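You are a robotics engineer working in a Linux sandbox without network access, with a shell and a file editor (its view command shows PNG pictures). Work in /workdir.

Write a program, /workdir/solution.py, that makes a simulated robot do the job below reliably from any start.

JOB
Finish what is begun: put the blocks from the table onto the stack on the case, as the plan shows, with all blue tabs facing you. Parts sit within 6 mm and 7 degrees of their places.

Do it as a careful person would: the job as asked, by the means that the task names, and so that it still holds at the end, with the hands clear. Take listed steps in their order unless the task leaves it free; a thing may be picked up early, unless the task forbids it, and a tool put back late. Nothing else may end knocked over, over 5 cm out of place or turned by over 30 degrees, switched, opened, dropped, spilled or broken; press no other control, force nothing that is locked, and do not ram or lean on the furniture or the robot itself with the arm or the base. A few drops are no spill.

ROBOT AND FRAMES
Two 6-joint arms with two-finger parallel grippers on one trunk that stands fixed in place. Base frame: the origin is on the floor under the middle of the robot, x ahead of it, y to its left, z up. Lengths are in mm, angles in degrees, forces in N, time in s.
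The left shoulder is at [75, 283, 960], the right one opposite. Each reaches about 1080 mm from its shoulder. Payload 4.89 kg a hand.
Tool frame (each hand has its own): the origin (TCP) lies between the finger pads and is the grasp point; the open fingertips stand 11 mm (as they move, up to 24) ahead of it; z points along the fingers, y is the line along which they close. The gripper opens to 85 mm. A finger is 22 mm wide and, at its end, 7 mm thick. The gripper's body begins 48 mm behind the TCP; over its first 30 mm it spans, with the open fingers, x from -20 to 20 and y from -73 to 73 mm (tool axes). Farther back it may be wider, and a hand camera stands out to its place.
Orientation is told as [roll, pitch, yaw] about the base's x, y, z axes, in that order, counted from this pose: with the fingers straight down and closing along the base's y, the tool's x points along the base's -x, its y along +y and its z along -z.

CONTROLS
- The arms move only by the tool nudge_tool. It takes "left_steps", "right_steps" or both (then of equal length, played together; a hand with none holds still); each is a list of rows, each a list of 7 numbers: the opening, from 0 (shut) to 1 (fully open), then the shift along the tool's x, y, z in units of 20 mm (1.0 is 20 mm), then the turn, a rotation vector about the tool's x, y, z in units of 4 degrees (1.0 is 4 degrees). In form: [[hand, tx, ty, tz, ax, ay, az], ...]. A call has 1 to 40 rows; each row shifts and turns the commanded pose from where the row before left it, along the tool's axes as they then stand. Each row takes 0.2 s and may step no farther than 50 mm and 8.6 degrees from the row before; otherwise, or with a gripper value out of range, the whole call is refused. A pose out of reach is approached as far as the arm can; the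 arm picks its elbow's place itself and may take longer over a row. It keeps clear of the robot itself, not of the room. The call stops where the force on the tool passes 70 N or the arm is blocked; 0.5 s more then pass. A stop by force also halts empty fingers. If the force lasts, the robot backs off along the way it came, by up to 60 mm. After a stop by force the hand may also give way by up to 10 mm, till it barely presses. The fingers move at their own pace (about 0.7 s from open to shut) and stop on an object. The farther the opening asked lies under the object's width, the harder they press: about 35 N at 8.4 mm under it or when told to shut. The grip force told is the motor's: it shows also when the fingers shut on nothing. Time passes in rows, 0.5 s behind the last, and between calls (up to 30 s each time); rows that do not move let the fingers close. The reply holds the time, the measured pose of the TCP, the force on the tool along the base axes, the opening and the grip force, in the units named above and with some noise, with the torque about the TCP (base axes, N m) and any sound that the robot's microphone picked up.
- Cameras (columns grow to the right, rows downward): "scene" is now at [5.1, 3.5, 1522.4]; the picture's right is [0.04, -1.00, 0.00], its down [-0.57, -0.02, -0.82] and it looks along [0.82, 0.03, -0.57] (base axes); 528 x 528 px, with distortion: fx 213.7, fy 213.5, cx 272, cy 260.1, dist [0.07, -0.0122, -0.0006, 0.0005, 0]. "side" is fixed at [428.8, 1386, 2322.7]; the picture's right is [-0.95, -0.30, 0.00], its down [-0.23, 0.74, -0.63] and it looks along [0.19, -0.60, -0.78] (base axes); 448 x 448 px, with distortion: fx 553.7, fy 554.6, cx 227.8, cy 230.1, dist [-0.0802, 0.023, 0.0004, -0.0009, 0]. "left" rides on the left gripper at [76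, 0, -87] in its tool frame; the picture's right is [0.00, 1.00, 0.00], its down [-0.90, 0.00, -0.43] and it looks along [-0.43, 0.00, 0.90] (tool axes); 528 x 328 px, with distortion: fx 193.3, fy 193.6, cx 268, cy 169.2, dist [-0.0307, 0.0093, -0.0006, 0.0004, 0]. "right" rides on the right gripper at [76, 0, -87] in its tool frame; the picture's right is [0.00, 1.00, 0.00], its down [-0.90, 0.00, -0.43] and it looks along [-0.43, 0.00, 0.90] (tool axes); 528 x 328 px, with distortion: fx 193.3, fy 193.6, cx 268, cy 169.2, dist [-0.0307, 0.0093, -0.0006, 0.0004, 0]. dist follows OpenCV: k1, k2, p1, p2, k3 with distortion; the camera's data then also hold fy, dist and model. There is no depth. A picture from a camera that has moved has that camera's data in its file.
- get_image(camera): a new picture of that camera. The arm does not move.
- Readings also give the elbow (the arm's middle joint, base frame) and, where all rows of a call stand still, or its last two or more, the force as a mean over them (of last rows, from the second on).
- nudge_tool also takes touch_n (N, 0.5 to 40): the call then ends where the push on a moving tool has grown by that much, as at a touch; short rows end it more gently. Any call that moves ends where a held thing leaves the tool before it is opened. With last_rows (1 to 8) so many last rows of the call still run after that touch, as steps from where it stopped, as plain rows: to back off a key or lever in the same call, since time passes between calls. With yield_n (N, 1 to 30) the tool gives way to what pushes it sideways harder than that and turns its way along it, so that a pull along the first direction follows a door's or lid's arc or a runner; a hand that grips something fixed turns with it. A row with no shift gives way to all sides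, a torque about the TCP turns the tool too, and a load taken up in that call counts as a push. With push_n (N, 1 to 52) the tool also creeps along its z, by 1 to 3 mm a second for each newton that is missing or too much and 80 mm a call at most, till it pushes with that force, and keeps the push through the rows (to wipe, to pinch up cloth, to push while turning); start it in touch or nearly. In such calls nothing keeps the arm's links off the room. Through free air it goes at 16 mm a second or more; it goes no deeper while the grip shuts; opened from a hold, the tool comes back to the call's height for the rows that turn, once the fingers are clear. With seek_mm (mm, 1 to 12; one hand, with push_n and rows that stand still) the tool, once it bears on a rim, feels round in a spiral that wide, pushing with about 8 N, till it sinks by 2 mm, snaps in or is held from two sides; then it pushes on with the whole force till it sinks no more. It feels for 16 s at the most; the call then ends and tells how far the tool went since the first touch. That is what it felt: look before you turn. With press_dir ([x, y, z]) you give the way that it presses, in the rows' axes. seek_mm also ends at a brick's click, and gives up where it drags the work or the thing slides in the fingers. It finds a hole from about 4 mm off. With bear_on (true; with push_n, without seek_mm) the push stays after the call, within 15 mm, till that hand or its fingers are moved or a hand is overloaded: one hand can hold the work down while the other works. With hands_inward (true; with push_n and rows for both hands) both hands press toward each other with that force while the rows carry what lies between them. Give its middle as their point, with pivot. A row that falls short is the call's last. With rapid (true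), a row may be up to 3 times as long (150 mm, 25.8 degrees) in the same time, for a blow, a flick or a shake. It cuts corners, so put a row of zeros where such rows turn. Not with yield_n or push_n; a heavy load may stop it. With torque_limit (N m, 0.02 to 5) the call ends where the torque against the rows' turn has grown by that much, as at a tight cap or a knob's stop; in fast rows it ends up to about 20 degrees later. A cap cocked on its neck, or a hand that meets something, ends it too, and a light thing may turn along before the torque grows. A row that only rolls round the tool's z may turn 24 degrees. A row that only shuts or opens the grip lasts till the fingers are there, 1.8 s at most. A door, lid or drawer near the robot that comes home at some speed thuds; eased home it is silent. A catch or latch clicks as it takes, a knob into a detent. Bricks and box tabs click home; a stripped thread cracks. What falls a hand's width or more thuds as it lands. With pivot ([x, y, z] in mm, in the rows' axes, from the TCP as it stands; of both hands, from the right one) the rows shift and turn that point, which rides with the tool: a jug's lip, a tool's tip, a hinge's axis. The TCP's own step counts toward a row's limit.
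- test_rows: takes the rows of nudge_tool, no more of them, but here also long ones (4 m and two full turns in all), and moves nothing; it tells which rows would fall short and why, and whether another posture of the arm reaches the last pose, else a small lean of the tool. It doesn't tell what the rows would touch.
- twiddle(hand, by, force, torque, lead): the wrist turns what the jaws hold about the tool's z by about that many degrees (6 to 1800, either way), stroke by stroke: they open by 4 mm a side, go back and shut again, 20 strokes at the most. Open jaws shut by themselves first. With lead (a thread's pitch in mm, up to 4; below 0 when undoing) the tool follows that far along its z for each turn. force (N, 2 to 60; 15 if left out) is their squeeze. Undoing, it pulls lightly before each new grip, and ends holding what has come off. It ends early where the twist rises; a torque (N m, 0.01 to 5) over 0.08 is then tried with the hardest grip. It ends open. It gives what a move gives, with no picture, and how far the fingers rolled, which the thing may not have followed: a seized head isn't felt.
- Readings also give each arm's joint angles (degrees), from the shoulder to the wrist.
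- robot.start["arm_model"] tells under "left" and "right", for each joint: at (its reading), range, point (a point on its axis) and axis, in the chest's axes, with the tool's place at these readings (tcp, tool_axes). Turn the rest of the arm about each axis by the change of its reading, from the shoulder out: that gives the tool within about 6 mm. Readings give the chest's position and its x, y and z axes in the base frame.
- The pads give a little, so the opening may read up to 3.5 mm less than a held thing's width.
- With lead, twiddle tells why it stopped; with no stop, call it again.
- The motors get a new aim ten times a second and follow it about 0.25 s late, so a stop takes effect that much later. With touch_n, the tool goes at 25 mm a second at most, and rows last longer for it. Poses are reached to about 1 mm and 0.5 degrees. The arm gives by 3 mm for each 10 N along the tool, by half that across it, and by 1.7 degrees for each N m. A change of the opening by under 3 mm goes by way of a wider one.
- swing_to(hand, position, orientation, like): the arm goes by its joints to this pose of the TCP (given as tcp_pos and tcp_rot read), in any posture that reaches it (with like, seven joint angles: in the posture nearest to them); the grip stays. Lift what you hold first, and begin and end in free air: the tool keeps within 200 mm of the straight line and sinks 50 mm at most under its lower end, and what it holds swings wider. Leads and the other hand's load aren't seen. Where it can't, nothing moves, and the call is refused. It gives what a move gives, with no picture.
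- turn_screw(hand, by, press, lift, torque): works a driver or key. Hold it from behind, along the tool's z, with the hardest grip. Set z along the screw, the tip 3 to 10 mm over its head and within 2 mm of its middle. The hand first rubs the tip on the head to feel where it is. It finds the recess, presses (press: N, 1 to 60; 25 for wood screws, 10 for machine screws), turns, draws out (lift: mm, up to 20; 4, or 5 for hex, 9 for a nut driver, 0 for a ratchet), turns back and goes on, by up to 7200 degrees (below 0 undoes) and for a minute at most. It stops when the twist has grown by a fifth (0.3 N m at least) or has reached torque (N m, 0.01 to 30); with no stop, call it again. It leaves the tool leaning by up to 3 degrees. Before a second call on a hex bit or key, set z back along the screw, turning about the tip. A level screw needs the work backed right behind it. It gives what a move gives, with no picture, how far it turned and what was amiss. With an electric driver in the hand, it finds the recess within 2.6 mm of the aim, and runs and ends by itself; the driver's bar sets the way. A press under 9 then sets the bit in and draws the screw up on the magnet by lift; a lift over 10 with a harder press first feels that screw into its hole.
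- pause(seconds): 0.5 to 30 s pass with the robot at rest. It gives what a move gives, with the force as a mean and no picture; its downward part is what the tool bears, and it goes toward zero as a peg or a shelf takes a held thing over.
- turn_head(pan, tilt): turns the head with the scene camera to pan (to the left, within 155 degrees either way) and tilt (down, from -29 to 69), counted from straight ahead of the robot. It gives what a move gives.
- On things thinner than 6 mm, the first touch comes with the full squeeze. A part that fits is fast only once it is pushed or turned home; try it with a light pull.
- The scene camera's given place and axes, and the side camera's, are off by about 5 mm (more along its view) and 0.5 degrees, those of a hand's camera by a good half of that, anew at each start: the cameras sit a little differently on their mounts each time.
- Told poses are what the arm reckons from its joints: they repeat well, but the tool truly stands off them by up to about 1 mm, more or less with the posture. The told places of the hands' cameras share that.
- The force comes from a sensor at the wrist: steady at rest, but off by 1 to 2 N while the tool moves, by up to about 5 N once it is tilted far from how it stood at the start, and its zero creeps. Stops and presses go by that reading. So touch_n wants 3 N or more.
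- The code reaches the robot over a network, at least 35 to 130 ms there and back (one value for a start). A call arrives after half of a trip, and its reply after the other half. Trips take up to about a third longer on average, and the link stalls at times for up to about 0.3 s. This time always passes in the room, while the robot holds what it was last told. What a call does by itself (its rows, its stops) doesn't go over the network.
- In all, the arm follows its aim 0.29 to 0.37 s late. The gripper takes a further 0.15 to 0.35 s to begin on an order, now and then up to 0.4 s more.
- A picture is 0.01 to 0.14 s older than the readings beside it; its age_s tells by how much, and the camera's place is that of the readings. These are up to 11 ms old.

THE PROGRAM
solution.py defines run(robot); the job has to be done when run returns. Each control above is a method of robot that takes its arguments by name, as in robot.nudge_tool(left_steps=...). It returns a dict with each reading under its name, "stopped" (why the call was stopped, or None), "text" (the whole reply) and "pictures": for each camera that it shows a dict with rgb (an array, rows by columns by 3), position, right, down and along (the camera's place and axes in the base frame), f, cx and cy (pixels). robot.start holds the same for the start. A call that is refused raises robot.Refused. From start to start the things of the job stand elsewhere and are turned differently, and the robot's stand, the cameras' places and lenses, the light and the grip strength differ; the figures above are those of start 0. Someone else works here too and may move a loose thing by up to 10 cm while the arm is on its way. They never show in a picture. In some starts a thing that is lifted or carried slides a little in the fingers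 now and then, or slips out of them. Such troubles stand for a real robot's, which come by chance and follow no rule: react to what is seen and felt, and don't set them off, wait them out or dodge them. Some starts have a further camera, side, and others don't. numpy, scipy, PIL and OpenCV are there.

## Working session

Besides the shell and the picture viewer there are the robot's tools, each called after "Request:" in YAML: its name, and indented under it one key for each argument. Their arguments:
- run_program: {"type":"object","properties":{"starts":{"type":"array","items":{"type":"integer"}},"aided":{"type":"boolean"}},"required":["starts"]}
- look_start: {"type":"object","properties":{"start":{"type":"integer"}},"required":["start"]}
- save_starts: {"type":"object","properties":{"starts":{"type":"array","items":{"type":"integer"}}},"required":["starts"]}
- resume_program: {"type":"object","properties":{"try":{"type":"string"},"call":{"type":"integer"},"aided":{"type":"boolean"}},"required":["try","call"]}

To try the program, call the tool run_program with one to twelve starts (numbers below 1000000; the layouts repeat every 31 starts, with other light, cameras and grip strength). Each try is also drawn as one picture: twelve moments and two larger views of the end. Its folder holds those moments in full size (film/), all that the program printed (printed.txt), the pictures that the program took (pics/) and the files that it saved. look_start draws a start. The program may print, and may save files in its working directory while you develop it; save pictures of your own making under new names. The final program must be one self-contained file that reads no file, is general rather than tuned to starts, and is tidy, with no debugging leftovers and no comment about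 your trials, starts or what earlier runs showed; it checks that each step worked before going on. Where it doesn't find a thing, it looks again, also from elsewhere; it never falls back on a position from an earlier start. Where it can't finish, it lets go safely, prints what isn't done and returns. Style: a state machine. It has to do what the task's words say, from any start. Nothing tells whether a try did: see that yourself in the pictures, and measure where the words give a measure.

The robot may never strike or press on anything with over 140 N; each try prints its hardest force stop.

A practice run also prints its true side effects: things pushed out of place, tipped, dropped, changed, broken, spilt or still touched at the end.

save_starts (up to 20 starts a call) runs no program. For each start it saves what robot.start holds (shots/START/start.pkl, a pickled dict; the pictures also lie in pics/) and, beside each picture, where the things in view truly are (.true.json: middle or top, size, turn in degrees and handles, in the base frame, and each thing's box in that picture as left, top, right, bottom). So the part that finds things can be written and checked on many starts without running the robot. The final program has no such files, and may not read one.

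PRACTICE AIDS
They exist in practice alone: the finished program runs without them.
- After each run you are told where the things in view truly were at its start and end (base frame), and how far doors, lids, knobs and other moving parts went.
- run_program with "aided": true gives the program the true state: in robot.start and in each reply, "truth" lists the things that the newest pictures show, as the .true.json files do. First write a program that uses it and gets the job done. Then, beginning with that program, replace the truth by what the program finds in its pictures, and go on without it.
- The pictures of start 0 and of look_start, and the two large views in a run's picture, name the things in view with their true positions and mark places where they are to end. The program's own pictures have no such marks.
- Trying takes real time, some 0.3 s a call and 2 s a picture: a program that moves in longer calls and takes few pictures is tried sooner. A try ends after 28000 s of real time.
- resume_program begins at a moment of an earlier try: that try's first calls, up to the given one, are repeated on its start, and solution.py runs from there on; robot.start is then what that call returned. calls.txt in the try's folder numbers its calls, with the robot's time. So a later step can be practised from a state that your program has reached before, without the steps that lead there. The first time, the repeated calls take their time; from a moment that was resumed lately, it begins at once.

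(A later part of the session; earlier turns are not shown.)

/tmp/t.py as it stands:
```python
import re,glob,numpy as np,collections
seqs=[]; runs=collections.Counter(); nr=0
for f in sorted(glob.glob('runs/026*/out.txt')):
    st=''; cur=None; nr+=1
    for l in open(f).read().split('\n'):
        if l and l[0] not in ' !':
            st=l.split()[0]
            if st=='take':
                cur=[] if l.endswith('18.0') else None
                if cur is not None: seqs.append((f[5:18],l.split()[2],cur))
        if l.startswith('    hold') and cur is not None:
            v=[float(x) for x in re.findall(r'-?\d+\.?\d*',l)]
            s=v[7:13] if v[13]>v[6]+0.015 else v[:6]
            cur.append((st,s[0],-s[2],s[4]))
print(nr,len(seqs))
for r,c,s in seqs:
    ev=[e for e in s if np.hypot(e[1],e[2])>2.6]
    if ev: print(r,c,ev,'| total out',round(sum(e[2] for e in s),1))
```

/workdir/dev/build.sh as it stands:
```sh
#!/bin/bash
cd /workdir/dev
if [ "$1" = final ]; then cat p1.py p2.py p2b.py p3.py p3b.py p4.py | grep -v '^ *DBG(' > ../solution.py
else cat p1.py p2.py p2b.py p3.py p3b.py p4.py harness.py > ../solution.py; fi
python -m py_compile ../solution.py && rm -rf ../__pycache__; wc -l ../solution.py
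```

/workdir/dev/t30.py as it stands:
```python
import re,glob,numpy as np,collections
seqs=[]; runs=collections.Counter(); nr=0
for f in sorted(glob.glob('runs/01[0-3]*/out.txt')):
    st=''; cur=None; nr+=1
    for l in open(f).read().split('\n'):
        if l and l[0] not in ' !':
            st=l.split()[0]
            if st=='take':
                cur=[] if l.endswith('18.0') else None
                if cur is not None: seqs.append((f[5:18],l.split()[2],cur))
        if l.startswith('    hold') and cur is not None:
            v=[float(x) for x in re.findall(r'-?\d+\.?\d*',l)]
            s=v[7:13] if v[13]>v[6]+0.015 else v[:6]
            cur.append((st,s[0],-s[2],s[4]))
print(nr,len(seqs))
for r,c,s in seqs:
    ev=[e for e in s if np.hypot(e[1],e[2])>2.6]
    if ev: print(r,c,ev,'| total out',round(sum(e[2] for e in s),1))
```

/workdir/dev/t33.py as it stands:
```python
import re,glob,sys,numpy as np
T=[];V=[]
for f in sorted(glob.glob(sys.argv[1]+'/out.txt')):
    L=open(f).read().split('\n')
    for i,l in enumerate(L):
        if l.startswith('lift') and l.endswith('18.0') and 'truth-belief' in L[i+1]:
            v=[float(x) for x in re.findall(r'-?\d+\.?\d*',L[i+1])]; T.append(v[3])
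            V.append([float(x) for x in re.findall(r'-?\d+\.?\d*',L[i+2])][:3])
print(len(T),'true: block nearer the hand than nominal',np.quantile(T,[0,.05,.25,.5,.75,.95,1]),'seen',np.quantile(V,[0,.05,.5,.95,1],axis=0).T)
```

Request:
run_program:
  starts: [620030,1204,118,119,129,1214]
  aided: true

```text
start 620030: the program ran to its end; ended at 608 s after 408 calls; force stops 0; side effects: none; picture: runs/026_start620030/film.png
truly, at the start (base frame, mm): square block middle [793.0, -213.0, 857.0], turned -90.0 degrees; l-shaped block middle [793.0, -119.0, 857.0], turned -90.0 degrees; l-shaped block middle [793.0, -7.0, 857.0], turned -90.0 degrees; zigzag block middle [798.0, 165.0, 765.0], turned -81.0 degrees; zigzag block middle [930.0, 191.0, 765.0], turned 169.0 degrees; t-shaped block middle [711.0, 287.0, 765.0], turned -95.0 degrees; l-shaped block middle [922.0, 397.0, 765.0], turned 78.0 degrees; t-shaped block middle [705.0, -424.0, 765.0], turned 61.0 degrees; l-shaped block middle [853.0, -412.0, 765.0], turned 85.0 degrees; straight block middle [637.0, -246.0, 765.0], turned -93.0 degrees; small aluminium case middle [793.0, -100.0, 780.0], turned -90.0 degrees
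truly, at the end (base frame, mm): square block middle [794.0, -214.0, 857.0], turned -90.0 degrees; l-shaped block middle [794.0, -119.0, 857.0], turned -90.0 degrees; l-shaped block middle [794.0, -7.0, 857.0], turned -90.0 degrees; zigzag block middle [794.0, -24.0, 913.0], turned -90.0 degrees; zigzag block middle [794.0, -99.0, 913.0], turned -90.0 degrees; t-shaped block middle [792.0, -177.0, 913.0], turned -90.0 degrees; l-shaped block middle [793.0, 14.0, 913.0], turned -90.0 degrees; t-shaped block middle [791.0, -215.0, 950.0], turned -90.0 degrees; l-shaped block middle [793.0, -158.0, 968.0], turned -90.0 degrees; straight block middle [794.0, -26.0, 987.0], turned -90.0 degrees
The stack stands as the plan shows.

start 1204: the program ran to its end; ended at 584 s after 381 calls; force stops 0; side effects: none; picture: runs/026_start1204/film.png
truly, at the start (base frame, mm): square block middle [843.0, -163.0, 857.0], turned -90.0 degrees; l-shaped block middle [843.0, -69.0, 857.0], turned -90.0 degrees; l-shaped block middle [844.0, 43.0, 857.0], turned -90.0 degrees; zigzag block middle [761.0, 247.0, 765.0], turned -90.0 degrees; zigzag block middle [883.0, 239.0, 765.0], turned 7.0 degrees; t-shaped block middle [757.0, 382.0, 765.0], turned -125.0 degrees; l-shaped block middle [924.0, 423.0, 765.0], turned -89.0 degrees; t-shaped block middle [1083.0, -192.0, 765.0], turned 141.0 degrees; l-shaped block middle [946.0, -384.0, 765.0], turned 123.0 degrees; straight block middle [781.0, -428.0, 765.0], turned 68.0 degrees; small aluminium case middle [843.0, -50.0, 780.0], turned -90.0 degrees
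truly, at the end (base frame, mm): square block middle [844.0, -164.0, 857.0], turned -91.0 degrees; l-shaped block middle [844.0, -68.0, 857.0], turned -90.0 degrees; l-shaped block middle [844.0, 43.0, 857.0], turned -90.0 degrees; zigzag block middle [843.0, 26.0, 913.0], turned -90.0 degrees; zigzag block middle [843.0, -49.0, 913.0], turned -90.0 degrees; t-shaped block middle [844.0, -126.0, 913.0], turned -90.0 degrees; l-shaped block middle [843.0, 64.0, 913.0], turned -90.0 degrees; t-shaped block middle [842.0, -165.0, 950.0], turned -90.0 degrees; l-shaped block middle [842.0, -106.0, 968.0], turned -90.0 degrees; straight block middle [844.0, 26.0, 987.0], turned -89.0 degrees
The stack stands as the plan shows.

start 118: the program ran to its end; ended at 613 s after 386 calls; force stops 0; side effects: none; picture: runs/026_start118/film.png
truly, at the start (base frame, mm): square block middle [793.0, -113.0, 857.0], turned -90.0 degrees; l-shaped block middle [793.0, -19.0, 857.0], turned -90.0 degrees; l-shaped block middle [794.0, 93.0, 857.0], turned -90.0 degrees; zigzag block middle [733.0, 335.0, 765.0], turned -86.0 degrees; zigzag block middle [885.0, 326.0, 765.0], turned 57.0 degrees; t-shaped block middle [703.0, 482.0, 765.0], turned 174.0 degrees; l-shaped block middle [839.0, 509.0, 765.0], turned 138.0 degrees; t-shaped block middle [869.0, -281.0, 765.0], turned -146.0 degrees; l-shaped block middle [968.0, -465.0, 765.0], turned -120.0 degrees; straight block middle [769.0, -366.0, 765.0], turned -92.0 degrees; small aluminium case middle [793.0, 0.0, 780.0], turned -90.0 degrees
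truly, at the end (base frame, mm): square block middle [794.0, -114.0, 857.0], turned -90.0 degrees; l-shaped block middle [794.0, -19.0, 857.0], turned -90.0 degrees; l-shaped block middle [794.0, 93.0, 857.0], turned -90.0 degrees; zigzag block middle [793.0, 76.0, 913.0], turned -91.0 degrees; zigzag block middle [794.0, 0.0, 913.0], turned -89.0 degrees; t-shaped block middle [794.0, -77.0, 913.0], turned -90.0 degrees; l-shaped block middle [792.0, 113.0, 913.0], turned -91.0 degrees; t-shaped block middle [791.0, -115.0, 950.0], turned -89.0 degrees; l-shaped block middle [794.0, -57.0, 968.0], turned -89.0 degrees; straight block middle [794.0, 75.0, 987.0], turned -90.0 degrees
The stack stands as the plan shows.

start 119: the program ran to its end; ended at 617 s after 394 calls; force stops 0; side effects: none; picture: runs/026_start119/film.png
truly, at the start (base frame, mm): square block middle [843.0, -163.0, 857.0], turned -90.0 degrees; l-shaped block middle [843.0, -69.0, 857.0], turned -90.0 degrees; l-shaped block middle [844.0, 43.0, 857.0], turned -90.0 degrees; zigzag block middle [761.0, 247.0, 765.0], turned -90.0 degrees; zigzag block middle [883.0, 239.0, 765.0], turned 7.0 degrees; t-shaped block middle [757.0, 382.0, 765.0], turned -125.0 degrees; l-shaped block middle [924.0, 423.0, 765.0], turned -89.0 degrees; t-shaped block middle [1083.0, -192.0, 765.0], turned 141.0 degrees; l-shaped block middle [946.0, -384.0, 765.0], turned 123.0 degrees; straight block middle [781.0, -428.0, 765.0], turned 68.0 degrees; small aluminium case middle [843.0, -50.0, 780.0], turned -90.0 degrees
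truly, at the end (base frame, mm): square block middle [844.0, -164.0, 857.0], turned -90.0 degrees; l-shaped block middle [843.0, -69.0, 857.0], turned -90.0 degrees; l-shaped block middle [844.0, 43.0, 857.0], turned -90.0 degrees; zigzag block middle [844.0, 26.0, 913.0], turned -90.0 degrees; zigzag block middle [844.0, -49.0, 913.0], turned -90.0 degrees; t-shaped block middle [844.0, -127.0, 913.0], turned -90.0 degrees; l-shaped block middle [844.0, 65.0, 913.0], turned -90.0 degrees; t-shaped block middle [842.0, -164.0, 950.0], turned -90.0 degrees; l-shaped block middle [844.0, -106.0, 968.0], turned -89.0 degrees; straight block middle [844.0, 26.0, 987.0], turned -89.0 degrees
The stack stands as the plan shows.

start 129: the program ran to its end; ended at 579 s after 369 calls; force stops 0; side effects: none; picture: runs/026_start129/film.png
truly, at the start (base frame, mm): square block middle [793.0, -113.0, 857.0], turned -90.0 degrees; l-shaped block middle [793.0, -19.0, 857.0], turned -90.0 degrees; l-shaped block middle [794.0, 93.0, 857.0], turned -90.0 degrees; zigzag block middle [702.0, 316.0, 765.0], turned 86.0 degrees; zigzag block middle [899.0, 281.0, 765.0], turned -114.0 degrees; t-shaped block middle [747.0, 444.0, 765.0], turned -76.0 degrees; l-shaped block middle [884.0, 414.0, 765.0], turned -175.0 degrees; t-shaped block middle [800.0, -278.0, 765.0], turned 125.0 degrees; l-shaped block middle [940.0, -437.0, 765.0], turned -4.0 degrees; straight block middle [668.0, -309.0, 765.0], turned -79.0 degrees; small aluminium case middle [793.0, 0.0, 780.0], turned -90.0 degrees
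truly, at the end (base frame, mm): square block middle [793.0, -114.0, 857.0], turned -90.0 degrees; l-shaped block middle [794.0, -19.0, 857.0], turned -90.0 degrees; l-shaped block middle [794.0, 93.0, 857.0], turned -90.0 degrees; zigzag block middle [794.0, 76.0, 913.0], turned -91.0 degrees; zigzag block middle [793.0, 0.0, 913.0], turned -90.0 degrees; t-shaped block middle [793.0, -77.0, 913.0], turned -89.0 degrees; l-shaped block middle [794.0, 114.0, 913.0], turned -90.0 degrees; t-shaped block middle [792.0, -114.0, 950.0], turned -89.0 degrees; l-shaped block middle [793.0, -56.0, 968.0], turned -90.0 degrees; straight block middle [794.0, 75.0, 987.0], turned -90.0 degrees
The stack stands as the plan shows.

start 1214: the program ran to its end; ended at 540 s after 355 calls; force stops 0; side effects: none; picture: runs/026_start1214/film.png
truly, at the start (base frame, mm): square block middle [793.0, -113.0, 857.0], turned -90.0 degrees; l-shaped block middle [793.0, -19.0, 857.0], turned -90.0 degrees; l-shaped block middle [794.0, 93.0, 857.0], turned -90.0 degrees; zigzag block middle [702.0, 316.0, 765.0], turned 86.0 degrees; zigzag block middle [899.0, 281.0, 765.0], turned -114.0 degrees; t-shaped block middle [747.0, 444.0, 765.0], turned -76.0 degrees; l-shaped block middle [884.0, 414.0, 765.0], turned -175.0 degrees; t-shaped block middle [800.0, -278.0, 765.0], turned 125.0 degrees; l-shaped block middle [940.0, -437.0, 765.0], turned -4.0 degrees; straight block middle [668.0, -309.0, 765.0], turned -79.0 degrees; small aluminium case middle [793.0, 0.0, 780.0], turned -90.0 degrees
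truly, at the end (base frame, mm): square block middle [794.0, -113.0, 857.0], turned -90.0 degrees; l-shaped block middle [794.0, -19.0, 857.0], turned -90.0 degrees; l-shaped block middle [794.0, 93.0, 857.0], turned -90.0 degrees; zigzag block middle [793.0, 76.0, 913.0], turned -91.0 degrees; zigzag block middle [793.0, 1.0, 913.0], turned -90.0 degrees; t-shaped block middle [794.0, -77.0, 913.0], turned -90.0 degrees; l-shaped block middle [794.0, 113.0, 913.0], turned -91.0 degrees; t-shaped block middle [793.0, -115.0, 950.0], turned -90.0 degrees; l-shaped block middle [794.0, -58.0, 968.0], turned -90.0 degrees; straight block middle [796.0, 74.0, 987.0], turned -90.0 degrees
The stack stands as the plan shows.
```

```bash
cd /workdir; cp dev/final_015.py solution.py; python dev/t33.py 'runs/026*'; sed "s#runs/01\[0-3\]\*#runs/026*#" dev/t30.py > /tmp/t.py; python /tmp/t.py | cut -c1-130; grep -A4 '^take' runs/026_start1204/out.txt | cut -c1-110 | head -24
```

```text
42 true: block nearer the hand than nominal [-2.    -1.695 -1.1   -0.7   -0.2   -0.     0.1  ] seen [[-1.    -0.895 -0.1    0.6    0.9  ]
 [-0.3   -0.3    0.     0.295  0.3  ]
 [-2.1   -1.4   -0.25   1.085  1.6  ]]
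6 42
026_start118/ white [('lower', -0.2, 2.6, 1.4)] | total out 2.3
026_start118/ pink [('lower', 1.0, 3.8, -0.0)] | total out 3.7
026_start118/ orange [('lower', -2.8, 3.8, 2.9)] | total out 3.5
026_start119/ pink [('lower', 1.6, 5.1, 0.0)] | total out 5.4
026_start119/ orange [('lower', 2.7, 1.9, -2.1)] | total out 3.4
026_start1204 white [('lower', 3.9, 3.5, -2.4)] | total out 3.6
026_start1204 orange [('lower', 5.7, 3.7, -2.6)] | total out 4.6
026_start1214 teal [('lower', -6.2, 6.7, 2.8)] | total out 6.3
026_start1214 orange [('lower', -2.0, 2.4, 3.3)] | total out 0.2
026_start6200 yellow [('lower', -0.5, 2.9, 3.6)] | total out 3.0
take t=74.7 teal right 62.0
    nudge 76.4 [1029.9, -225.6, 800.8] [-1.5, 0.2, -0.7] 62.5  
    nudge 78.8 [1042.0, -213.0, 770.8] [-1.1, 0.4, -0.5] 62.5  
    nudge 81.1 [1042.1, -213.1, 770.7] [-0.7, 0.8, -1.0] 36.7  
lift t=82.2 teal right 62.0
--
take t=113.3 blue left 18.0
    nudge 117.2 [903.5, 257.9, 800.8] [-1.1, 0.2, 5.5] 18.0  
    nudge 119.1 [903.7, 257.8, 801.0] [0.4, -0.2, 4.7] 4.4  
lift t=120.2 blue left 18.0
    pic 15 truth-belief [-1.   0.1 -0.6] 7.0 0
--
take t=173.2 white left 18.0
    nudge 174.9 [779.0, 386.6, 833.7] [0.0, -0.1, 0.4] 18.0  
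    nudge 177.7 [779.1, 387.0, 801.0] [0.3, -0.1, 1.4] 18.0 stopped in row 9 (left hand): the force on the too
    nudge 179.8 [779.1, 387.0, 801.2] [0.2, -0.1, 0.6] 4.4  
lift t=180.9 white left 18.0
--
take t=243.7 yellow left 18.0
    nudge 245.4 [776.2, 263.5, 832.9] [0.3, 0.2, 0.5] 18.0  
    nudge 248.1 [777.9, 262.3, 800.9] [-0.4, 0.0, 1.2] 18.0 stopped in row 9 (left hand): the force on the too
    nudge 250.0 [777.9, 262.3, 801.0] [-0.1, 0.0, 0.9] 4.4  
lift t=251.1 yellow left 18.0
--
```

```bash
cd /workdir; dev/build.sh final; cp solution.py dev/final_027.py; diff dev/final_015.py solution.py; awk 'length>100' solution.py; grep -nE 'DBG|truth|pickle|open\(' solution.py
```

```text
1699 ../solution.py
41a42,45
> # The fingertips aim so far into the face of a lying block, to get the whole rib between
> # them, and stay so far from the face of a standing one.
> TIP_MARGIN = 1.3
> 
43d46
< TIP_GAP = 1.2
881c884
<     point = np.array([3.0, RIB_OUT - RIB_THICK / 2, CUBE / 2 + TIP_GAP])
---
>     point = np.array([3.0, RIB_OUT - RIB_THICK / 2, CUBE / 2])
1057c1060,1061
<                 options.append((cost, len(options), Move(block, arm, grasp, grasp.pose, None)))
---
>                 entry = shifted(grasp.pose, -TIP_MARGIN * UP)
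>                 options.append((cost, len(options), Move(block, arm, grasp, entry, None)))
1066c1070
<                 return Move(block, arm, grasp, grasp.pose, None)
---
>                 return Move(block, arm, grasp, shifted(grasp.pose, TIP_MARGIN * UP), None)
1459c1463
<                 or arm.line(tool, 4, touch_n=6) and not near(arm.pose, tool, 3, 3)):
---
>                 or arm.line(tool, 4, touch_n=6) and not near(arm.pose, tool, 4.5, 3)):
```

Request:
run_program:
  starts: [930000,930001,930002,930003,930004,930005,930006,930007,930008,930009,930010]

```text
start 930000: the program ran to its end; ended at 656 s after 424 calls; force stops 0; side effects: none; picture: runs/027_start930000/film.png
truly, at the start (base frame, mm): square block middle [793.0, -13.0, 857.0], turned -90.0 degrees; l-shaped block middle [794.0, 81.0, 857.0], turned -90.0 degrees; l-shaped block middle [794.0, 193.0, 857.0], turned -90.0 degrees; zigzag block middle [834.0, 654.0, 765.0], turned 75.0 degrees; zigzag block middle [872.0, 361.0, 765.0], turned -180.0 degrees; t-shaped block middle [677.0, 437.0, 765.0], turned -26.0 degrees; l-shaped block middle [829.0, 490.0, 765.0], turned -92.0 degrees; t-shaped block middle [780.0, -245.0, 765.0], turned 161.0 degrees; l-shaped block middle [1013.0, -28.0, 765.0], turned -40.0 degrees; straight block middle [659.0, -208.0, 765.0], turned 63.0 degrees; small aluminium case middle [793.0, 100.0, 780.0], turned -90.0 degrees
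truly, at the end (base frame, mm): square block middle [794.0, -15.0, 857.0], turned -90.0 degrees; l-shaped block middle [794.0, 81.0, 857.0], turned -90.0 degrees; l-shaped block middle [794.0, 193.0, 857.0], turned -90.0 degrees; zigzag block middle [792.0, 175.0, 913.0], turned -90.0 degrees; zigzag block middle [793.0, 100.0, 913.0], turned -91.0 degrees; t-shaped block middle [793.0, 22.0, 913.0], turned -90.0 degrees; l-shaped block middle [793.0, 213.0, 913.0], turned -90.0 degrees; t-shaped block middle [792.0, -15.0, 950.0], turned -89.0 degrees; l-shaped block middle [793.0, 41.0, 968.0], turned -90.0 degrees; straight block middle [792.0, 173.0, 987.0], turned -91.0 degrees
The stack stands as the plan shows.

start 930001: the program ran to its end; ended at 631 s after 395 calls; force stops 0; side effects: none; picture: runs/027_start930001/film.png
truly, at the start (base frame, mm): square block middle [793.0, -63.0, 857.0], turned -90.0 degrees; l-shaped block middle [794.0, 31.0, 857.0], turned -90.0 degrees; l-shaped block middle [794.0, 143.0, 857.0], turned -90.0 degrees; zigzag block middle [725.0, 307.0, 765.0], turned -83.0 degrees; zigzag block middle [932.0, 301.0, 765.0], turned -81.0 degrees; t-shaped block middle [746.0, 480.0, 765.0], turned 54.0 degrees; l-shaped block middle [933.0, 499.0, 765.0], turned -77.0 degrees; t-shaped block middle [813.0, -221.0, 765.0], turned 167.0 degrees; l-shaped block middle [991.0, -237.0, 765.0], turned -178.0 degrees; straight block middle [683.0, -350.0, 765.0], turned 50.0 degrees; small aluminium case middle [793.0, 50.0, 780.0], turned -90.0 degrees
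truly, at the end (base frame, mm): square block middle [794.0, -64.0, 857.0], turned -90.0 degrees; l-shaped block middle [794.0, 31.0, 857.0], turned -90.0 degrees; l-shaped block middle [794.0, 143.0, 857.0], turned -90.0 degrees; zigzag block middle [793.0, 125.0, 913.0], turned -91.0 degrees; zigzag block middle [794.0, 50.0, 913.0], turned -90.0 degrees; t-shaped block middle [794.0, -27.0, 913.0], turned -90.0 degrees; l-shaped block middle [793.0, 163.0, 913.0], turned -90.0 degrees; t-shaped block middle [792.0, -64.0, 950.0], turned -89.0 degrees; l-shaped block middle [793.0, -7.0, 968.0], turned -90.0 degrees; straight block middle [794.0, 124.0, 987.0], turned -89.0 degrees
The stack stands as the plan shows.

start 930002: the program ran to its end; ended at 611 s after 376 calls; force stops 0; side effects: none; picture: runs/027_start930002/film.png
truly, at the start (base frame, mm): square block middle [793.0, -313.0, 857.0], turned -90.0 degrees; l-shaped block middle [793.0, -219.0, 857.0], turned -90.0 degrees; l-shaped block middle [793.0, -107.0, 857.0], turned -90.0 degrees; zigzag block middle [885.0, 113.0, 765.0], turned 64.0 degrees; zigzag block middle [753.0, 318.0, 765.0], turned 27.0 degrees; t-shaped block middle [740.0, 163.0, 765.0], turned -168.0 degrees; l-shaped block middle [919.0, 280.0, 765.0], turned 117.0 degrees; t-shaped block middle [849.0, -549.0, 765.0], turned -120.0 degrees; l-shaped block middle [1037.0, -366.0, 765.0], turned 75.0 degrees; straight block middle [669.0, -538.0, 765.0], turned 87.0 degrees; small aluminium case middle [793.0, -200.0, 780.0], turned -90.0 degrees
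truly, at the end (base frame, mm): square block middle [793.0, -313.0, 857.0], turned -90.0 degrees; l-shaped block middle [794.0, -218.0, 857.0], turned -89.0 degrees; l-shaped block middle [793.0, -106.0, 857.0], turned -90.0 degrees; zigzag block middle [794.0, -123.0, 913.0], turned -90.0 degrees; zigzag block middle [794.0, -199.0, 913.0], turned -89.0 degrees; t-shaped block middle [794.0, -276.0, 913.0], turned -89.0 degrees; l-shaped block middle [794.0, -85.0, 913.0], turned -90.0 degrees; t-shaped block middle [793.0, -315.0, 950.0], turned -90.0 degrees; l-shaped block middle [796.0, -256.0, 968.0], turned -90.0 degrees; straight block middle [794.0, -125.0, 987.0], turned -90.0 degrees
The stack stands as the plan shows.

start 930003: the program ran to its end; ended at 555 s after 367 calls; force stops 0; side effects: none; picture: runs/027_start930003/film.png
truly, at the start (base frame, mm): square block middle [793.0, -113.0, 857.0], turned -90.0 degrees; l-shaped block middle [793.0, -19.0, 857.0], turned -90.0 degrees; l-shaped block middle [794.0, 93.0, 857.0], turned -90.0 degrees; zigzag block middle [775.0, 289.0, 765.0], turned 90.0 degrees; zigzag block middle [1007.0, -49.0, 765.0], turned -50.0 degrees; t-shaped block middle [918.0, 285.0, 765.0], turned -9.0 degrees; l-shaped block middle [821.0, 505.0, 765.0], turned -151.0 degrees; t-shaped block middle [808.0, -328.0, 765.0], turned -96.0 degrees; l-shaped block middle [713.0, -469.0, 765.0], turned 26.0 degrees; straight block middle [647.0, -302.0, 765.0], turned -75.0 degrees
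truly, at the end (base frame, mm): square block middle [794.0, -113.0, 857.0], turned -90.0 degrees; l-shaped block middle [794.0, -18.0, 857.0], turned -90.0 degrees; l-shaped block middle [794.0, 94.0, 857.0], turned -90.0 degrees; zigzag block middle [795.0, 77.0, 913.0], turned -90.0 degrees; zigzag block middle [792.0, 2.0, 913.0], turned -90.0 degrees; t-shaped block middle [795.0, -75.0, 913.0], turned -90.0 degrees; l-shaped block middle [795.0, 114.0, 913.0], turned -90.0 degrees; t-shaped block middle [792.0, -113.0, 950.0], turned -89.0 degrees; l-shaped block middle [795.0, -55.0, 968.0], turned -89.0 degrees; straight block middle [795.0, 77.0, 987.0], turned -89.0 degrees
The stack stands as the plan shows.

start 930004: the program ran to its end; ended at 598 s after 378 calls; force stops 0; side effects: none; picture: runs/027_start930004/film.png
truly, at the start (base frame, mm): square block middle [793.0, -213.0, 857.0], turned -90.0 degrees; l-shaped block middle [793.0, -119.0, 857.0], turned -90.0 degrees; l-shaped block middle [793.0, -7.0, 857.0], turned -90.0 degrees; zigzag block middle [702.0, 172.0, 765.0], turned -165.0 degrees; zigzag block middle [854.0, 190.0, 765.0], turned -48.0 degrees; t-shaped block middle [669.0, 336.0, 765.0], turned 172.0 degrees; l-shaped block middle [914.0, 410.0, 765.0], turned 165.0 degrees; t-shaped block middle [959.0, -372.0, 765.0], turned 178.0 degrees; l-shaped block middle [770.0, -465.0, 765.0], turned 52.0 degrees; straight block middle [642.0, -239.0, 765.0], turned 81.0 degrees; small aluminium case middle [793.0, -100.0, 780.0], turned -90.0 degrees
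truly, at the end (base frame, mm): square block middle [793.0, -213.0, 857.0], turned -90.0 degrees; l-shaped block middle [794.0, -118.0, 857.0], turned -89.0 degrees; l-shaped block middle [793.0, -6.0, 857.0], turned -90.0 degrees; zigzag block middle [794.0, -23.0, 913.0], turned -91.0 degrees; zigzag block middle [793.0, -100.0, 913.0], turned -89.0 degrees; t-shaped block middle [793.0, -176.0, 913.0], turned -91.0 degrees; l-shaped block middle [794.0, 15.0, 913.0], turned -90.0 degrees; t-shaped block middle [793.0, -215.0, 950.0], turned -90.0 degrees; l-shaped block middle [794.0, -156.0, 968.0], turned -90.0 degrees; straight block middle [794.0, -25.0, 987.0], turned -90.0 degrees
The stack stands as the plan shows.

start 930005: the program ran to its end; ended at 589 s after 365 calls; force stops 0; side effects: none; picture: runs/027_start930005/film.png
truly, at the start (base frame, mm): square block middle [793.0, -113.0, 857.0], turned -90.0 degrees; l-shaped block middle [793.0, -19.0, 857.0], turned -90.0 degrees; l-shaped block middle [794.0, 93.0, 857.0], turned -90.0 degrees; zigzag block middle [702.0, 316.0, 765.0], turned 86.0 degrees; zigzag block middle [899.0, 281.0, 765.0], turned -114.0 degrees; t-shaped block middle [747.0, 444.0, 765.0], turned -76.0 degrees; l-shaped block middle [884.0, 414.0, 765.0], turned -175.0 degrees; t-shaped block middle [800.0, -278.0, 765.0], turned 125.0 degrees; l-shaped block middle [940.0, -437.0, 765.0], turned -4.0 degrees; straight block middle [668.0, -309.0, 765.0], turned -79.0 degrees; small aluminium case middle [793.0, 0.0, 780.0], turned -90.0 degrees
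truly, at the end (base frame, mm): square block middle [794.0, -113.0, 857.0], turned -90.0 degrees; l-shaped block middle [794.0, -18.0, 857.0], turned -90.0 degrees; l-shaped block middle [794.0, 94.0, 857.0], turned -90.0 degrees; zigzag block middle [794.0, 77.0, 913.0], turned -90.0 degrees; zigzag block middle [792.0, 1.0, 913.0], turned -90.0 degrees; t-shaped block middle [792.0, -75.0, 913.0], turned -90.0 degrees; l-shaped block middle [795.0, 114.0, 913.0], turned -90.0 degrees; t-shaped block middle [792.0, -114.0, 950.0], turned -90.0 degrees; l-shaped block middle [794.0, -56.0, 968.0], turned -90.0 degrees; straight block middle [797.0, 75.0, 987.0], turned -91.0 degrees
The stack stands as the plan shows.

start 930006: the program ran to its end; ended at 588 s after 371 calls; force stops 0; side effects: none; picture: runs/027_start930006/film.png
truly, at the start (base frame, mm): square block middle [793.0, -63.0, 857.0], turned -90.0 degrees; l-shaped block middle [794.0, 31.0, 857.0], turned -90.0 degrees; l-shaped block middle [794.0, 143.0, 857.0], turned -90.0 degrees; zigzag block middle [690.0, 313.0, 765.0], turned -66.0 degrees; zigzag block middle [893.0, 315.0, 765.0], turned -110.0 degrees; t-shaped block middle [740.0, 455.0, 765.0], turned -11.0 degrees; l-shaped block middle [882.0, 463.0, 765.0], turned -124.0 degrees; t-shaped block middle [799.0, -263.0, 765.0], turned -140.0 degrees; l-shaped block middle [1035.0, -224.0, 765.0], turned 78.0 degrees; straight block middle [648.0, -360.0, 765.0], turned 83.0 degrees; small aluminium case middle [793.0, 50.0, 780.0], turned -90.0 degrees
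truly, at the end (base frame, mm): square block middle [794.0, -63.0, 857.0], turned -90.0 degrees; l-shaped block middle [794.0, 32.0, 857.0], turned -90.0 degrees; l-shaped block middle [794.0, 144.0, 857.0], turned -90.0 degrees; zigzag block middle [794.0, 128.0, 913.0], turned -90.0 degrees; zigzag block middle [793.0, 52.0, 913.0], turned -90.0 degrees; t-shaped block middle [796.0, -25.0, 913.0], turned -89.0 degrees; l-shaped block middle [795.0, 165.0, 913.0], turned -90.0 degrees; t-shaped block middle [795.0, -65.0, 950.0], turned -90.0 degrees; l-shaped block middle [796.0, -7.0, 968.0], turned -89.0 degrees; straight block middle [794.0, 125.0, 987.0], turned -91.0 degrees
The stack stands as the plan shows.

start 930007: the program ran to its end; ended at 617 s after 401 calls; force stops 0; side effects: none; picture: runs/027_start930007/film.png
truly, at the start (base frame, mm): square block middle [793.0, -213.0, 857.0], turned -90.0 degrees; l-shaped block middle [793.0, -119.0, 857.0], turned -90.0 degrees; l-shaped block middle [793.0, -7.0, 857.0], turned -90.0 degrees; zigzag block middle [702.0, 169.0, 765.0], turned -137.0 degrees; zigzag block middle [911.0, 181.0, 765.0], turned 170.0 degrees; t-shaped block middle [752.0, 295.0, 765.0], turned 98.0 degrees; l-shaped block middle [903.0, 340.0, 765.0], turned -68.0 degrees; t-shaped block middle [762.0, -373.0, 765.0], turned -36.0 degrees; l-shaped block middle [1032.0, -398.0, 765.0], turned -71.0 degrees; straight block middle [785.0, -534.0, 765.0], turned 174.0 degrees
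truly, at the end (base frame, mm): square block middle [794.0, -213.0, 857.0], turned -90.0 degrees; l-shaped block middle [793.0, -118.0, 857.0], turned -90.0 degrees; l-shaped block middle [794.0, -6.0, 857.0], turned -90.0 degrees; zigzag block middle [793.0, -23.0, 913.0], turned -91.0 degrees; zigzag block middle [793.0, -98.0, 913.0], turned -90.0 degrees; t-shaped block middle [793.0, -176.0, 913.0], turned -90.0 degrees; l-shaped block middle [796.0, 16.0, 913.0], turned -90.0 degrees; t-shaped block middle [792.0, -214.0, 950.0], turned -90.0 degrees; l-shaped block middle [795.0, -156.0, 968.0], turned -90.0 degrees; straight block middle [795.0, -26.0, 987.0], turned -91.0 degrees
The stack stands as the plan shows.

start 930008: the program ran to its end; ended at 638 s after 393 calls; force stops 0; side effects: none; picture: runs/027_start930008/film.png
truly, at the start (base frame, mm): square block middle [843.0, -163.0, 857.0], turned -90.0 degrees; l-shaped block middle [843.0, -69.0, 857.0], turned -90.0 degrees; l-shaped block middle [844.0, 43.0, 857.0], turned -90.0 degrees; zigzag block middle [780.0, 214.0, 765.0], turned -107.0 degrees; zigzag block middle [927.0, 220.0, 765.0], turned -80.0 degrees; t-shaped block middle [817.0, 459.0, 765.0], turned 71.0 degrees; l-shaped block middle [936.0, 347.0, 765.0], turned -91.0 degrees; t-shaped block middle [871.0, -477.0, 765.0], turned 116.0 degrees; l-shaped block middle [1070.0, -263.0, 765.0], turned 10.0 degrees; straight block middle [716.0, -328.0, 765.0], turned -54.0 degrees
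truly, at the end (base frame, mm): square block middle [843.0, -163.0, 857.0], turned -90.0 degrees; l-shaped block middle [844.0, -67.0, 857.0], turned -90.0 degrees; l-shaped block middle [844.0, 45.0, 857.0], turned -90.0 degrees; zigzag block middle [844.0, 28.0, 913.0], turned -91.0 degrees; zigzag block middle [843.0, -47.0, 913.0], turned -90.0 degrees; t-shaped block middle [845.0, -123.0, 913.0], turned -90.0 degrees; l-shaped block middle [1076.0, 155.0, 777.0], turned -51.0 degrees; t-shaped block middle [871.0, -477.0, 765.0], turned 116.0 degrees; l-shaped block middle [889.0, -328.0, 765.0], turned 30.0 degrees; straight block middle [716.0, -328.0, 765.0], turned -54.0 degrees
lower: the pink block of column 1, row 3 is no longer held
the pink block of column 1, row 3 has slipped out of the fingers
Not done: the pink block of column 1, row 3 is not on the stack; the teal block of column 8, row 4 is not on the stack; the red block of column 6, row 5 is not on the stack; the orange block of column 2, row 5 is not on the stack

start 930009: the program ran to its end; ended at 585 s after 385 calls; force stops 0; side effects: none; picture: runs/027_start930009/film.png
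truly, at the start (base frame, mm): square block middle [793.0, -113.0, 857.0], turned -90.0 degrees; l-shaped block middle [793.0, -19.0, 857.0], turned -90.0 degrees; l-shaped block middle [794.0, 93.0, 857.0], turned -90.0 degrees; zigzag block middle [678.0, 283.0, 765.0], turned -92.0 degrees; zigzag block middle [853.0, 267.0, 765.0], turned -66.0 degrees; t-shaped block middle [737.0, 408.0, 765.0], turned 50.0 degrees; l-shaped block middle [920.0, 382.0, 765.0], turned 92.0 degrees; t-shaped block middle [727.0, -378.0, 765.0], turned 11.0 degrees; l-shaped block middle [949.0, -430.0, 765.0], turned -46.0 degrees; straight block middle [817.0, -259.0, 765.0], turned 8.0 degrees; small aluminium case middle [793.0, 0.0, 780.0], turned -90.0 degrees
truly, at the end (base frame, mm): square block middle [793.0, -113.0, 857.0], turned -90.0 degrees; l-shaped block middle [794.0, -16.0, 857.0], turned -90.0 degrees; l-shaped block middle [793.0, 96.0, 857.0], turned -90.0 degrees; zigzag block middle [793.0, 78.0, 913.0], turned -91.0 degrees; zigzag block middle [793.0, 3.0, 913.0], turned -90.0 degrees; t-shaped block middle [794.0, -73.0, 913.0], turned -89.0 degrees; l-shaped block middle [795.0, 117.0, 913.0], turned -91.0 degrees; t-shaped block middle [792.0, -112.0, 950.0], turned -89.0 degrees; l-shaped block middle [796.0, -54.0, 968.0], turned -89.0 degrees; straight block middle [794.0, 78.0, 987.0], turned -90.0 degrees
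The stack stands as the plan shows.

start 930010: the program ran to its end; ended at 658 s after 433 calls; force stops 0; side effects: none; picture: runs/027_start930010/film.png
truly, at the start (base frame, mm): square block middle [843.0, -113.0, 857.0], turned -90.0 degrees; l-shaped block middle [843.0, -19.0, 857.0], turned -90.0 degrees; l-shaped block middle [844.0, 93.0, 857.0], turned -90.0 degrees; zigzag block middle [950.0, 503.0, 765.0], turned -178.0 degrees; zigzag block middle [927.0, 271.0, 765.0], turned 81.0 degrees; t-shaped block middle [740.0, 310.0, 765.0], turned -68.0 degrees; l-shaped block middle [739.0, 492.0, 765.0], turned 51.0 degrees; t-shaped block middle [940.0, -366.0, 765.0], turned -15.0 degrees; l-shaped block middle [1032.0, -202.0, 765.0], turned -158.0 degrees; straight block middle [803.0, -336.0, 765.0], turned 51.0 degrees; small aluminium case middle [843.0, 0.0, 780.0], turned -90.0 degrees
truly, at the end (base frame, mm): square block middle [843.0, -113.0, 857.0], turned -90.0 degrees; l-shaped block middle [844.0, -18.0, 857.0], turned -91.0 degrees; l-shaped block middle [844.0, 94.0, 857.0], turned -90.0 degrees; zigzag block middle [844.0, 77.0, 913.0], turned -90.0 degrees; zigzag block middle [842.0, 2.0, 913.0], turned -90.0 degrees; t-shaped block middle [844.0, -76.0, 913.0], turned -90.0 degrees; l-shaped block middle [841.0, 115.0, 913.0], turned -90.0 degrees; t-shaped block middle [842.0, -113.0, 950.0], turned -90.0 degrees; l-shaped block middle [843.0, -55.0, 968.0], turned -89.0 degrees; straight block middle [843.0, 76.0, 987.0], turned -89.0 degrees
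The stack stands as the plan shows.
```

```bash
cd /workdir; ls runs | tail -20; ls runs/027_start930008; cat runs/027_start930008/printed.txt; tail -60 runs/027_start930008/calls.txt | cut -c1-220; wc -l solution.py
```

```text
023_start620030
024_start620030
025_start620030
026_start118
026_start119
026_start1204
026_start1214
026_start129
026_start620030
027_start930000
027_start930001
027_start930002
027_start930003
027_start930004
027_start930005
027_start930006
027_start930007
027_start930008
027_start930009
027_start930010
calls.txt
film
film.png
pics
printed.txt
solution.py
lower: the pink block of column 1, row 3 is no longer held
the pink block of column 1, row 3 has slipped out of the fingers
Not done: the pink block of column 1, row 3 is not on the stack; the teal block of column 8, row 4 is not on the stack; the red block of column 6, row 5 is not on the stack; the orange block of column 2, row 5 is not on the stack
334 528.1 s get_image
335 545.9 s nudge_tool
336 548.4 s nudge_tool
337 549.2 s nudge_tool
338 549.3 s get_image
339 551.6 s nudge_tool
340 552.4 s nudge_tool
341 552.5 s get_image
342 555.1 s nudge_tool
343 556.0 s nudge_tool
344 556.0 s get_image
345 558.3 s nudge_tool
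346 559.1 s nudge_tool
347 559.2 s get_image
348 561.7 s nudge_tool
349 562.5 s nudge_tool
350 562.5 s get_image
351 565.6 s nudge_tool
352 568.3 s nudge_tool
353 569.1 s nudge_tool
354 569.2 s get_image
355 571.6 s nudge_tool
356 572.5 s nudge_tool
357 572.5 s get_image
358 575.2 s nudge_tool
359 576.0 s nudge_tool
360 576.1 s get_image
361 578.3 s nudge_tool
362 579.2 s nudge_tool
363 579.2 s get_image
364 581.7 s nudge_tool
365 582.5 s nudge_tool
366 582.6 s get_image
367 593.6 s nudge_tool
368 596.5 s nudge_tool
369 597.4 s nudge_tool
370 597.4 s get_image
371 599.7 s nudge_tool
372 600.5 s nudge_tool
373 600.6 s get_image
374 603.2 s nudge_tool
375 604.1 s nudge_tool
376 604.1 s get_image
377 606.6 s nudge_tool
378 607.5 s nudge_tool
379 607.5 s get_image
380 612.4 s nudge_tool
381 615.3 s nudge_tool
382 616.1 s nudge_tool
383 616.1 s get_image
384 618.4 s nudge_tool
385 619.3 s nudge_tool
386 619.3 s get_image
387 622.0 s nudge_tool
388 622.8 s nudge_tool
389 622.9 s get_image
390 625.4 s nudge_tool
391 626.2 s nudge_tool
392 626.2 s get_image
393 637.9 s nudge_tool
1699 solution.py
```

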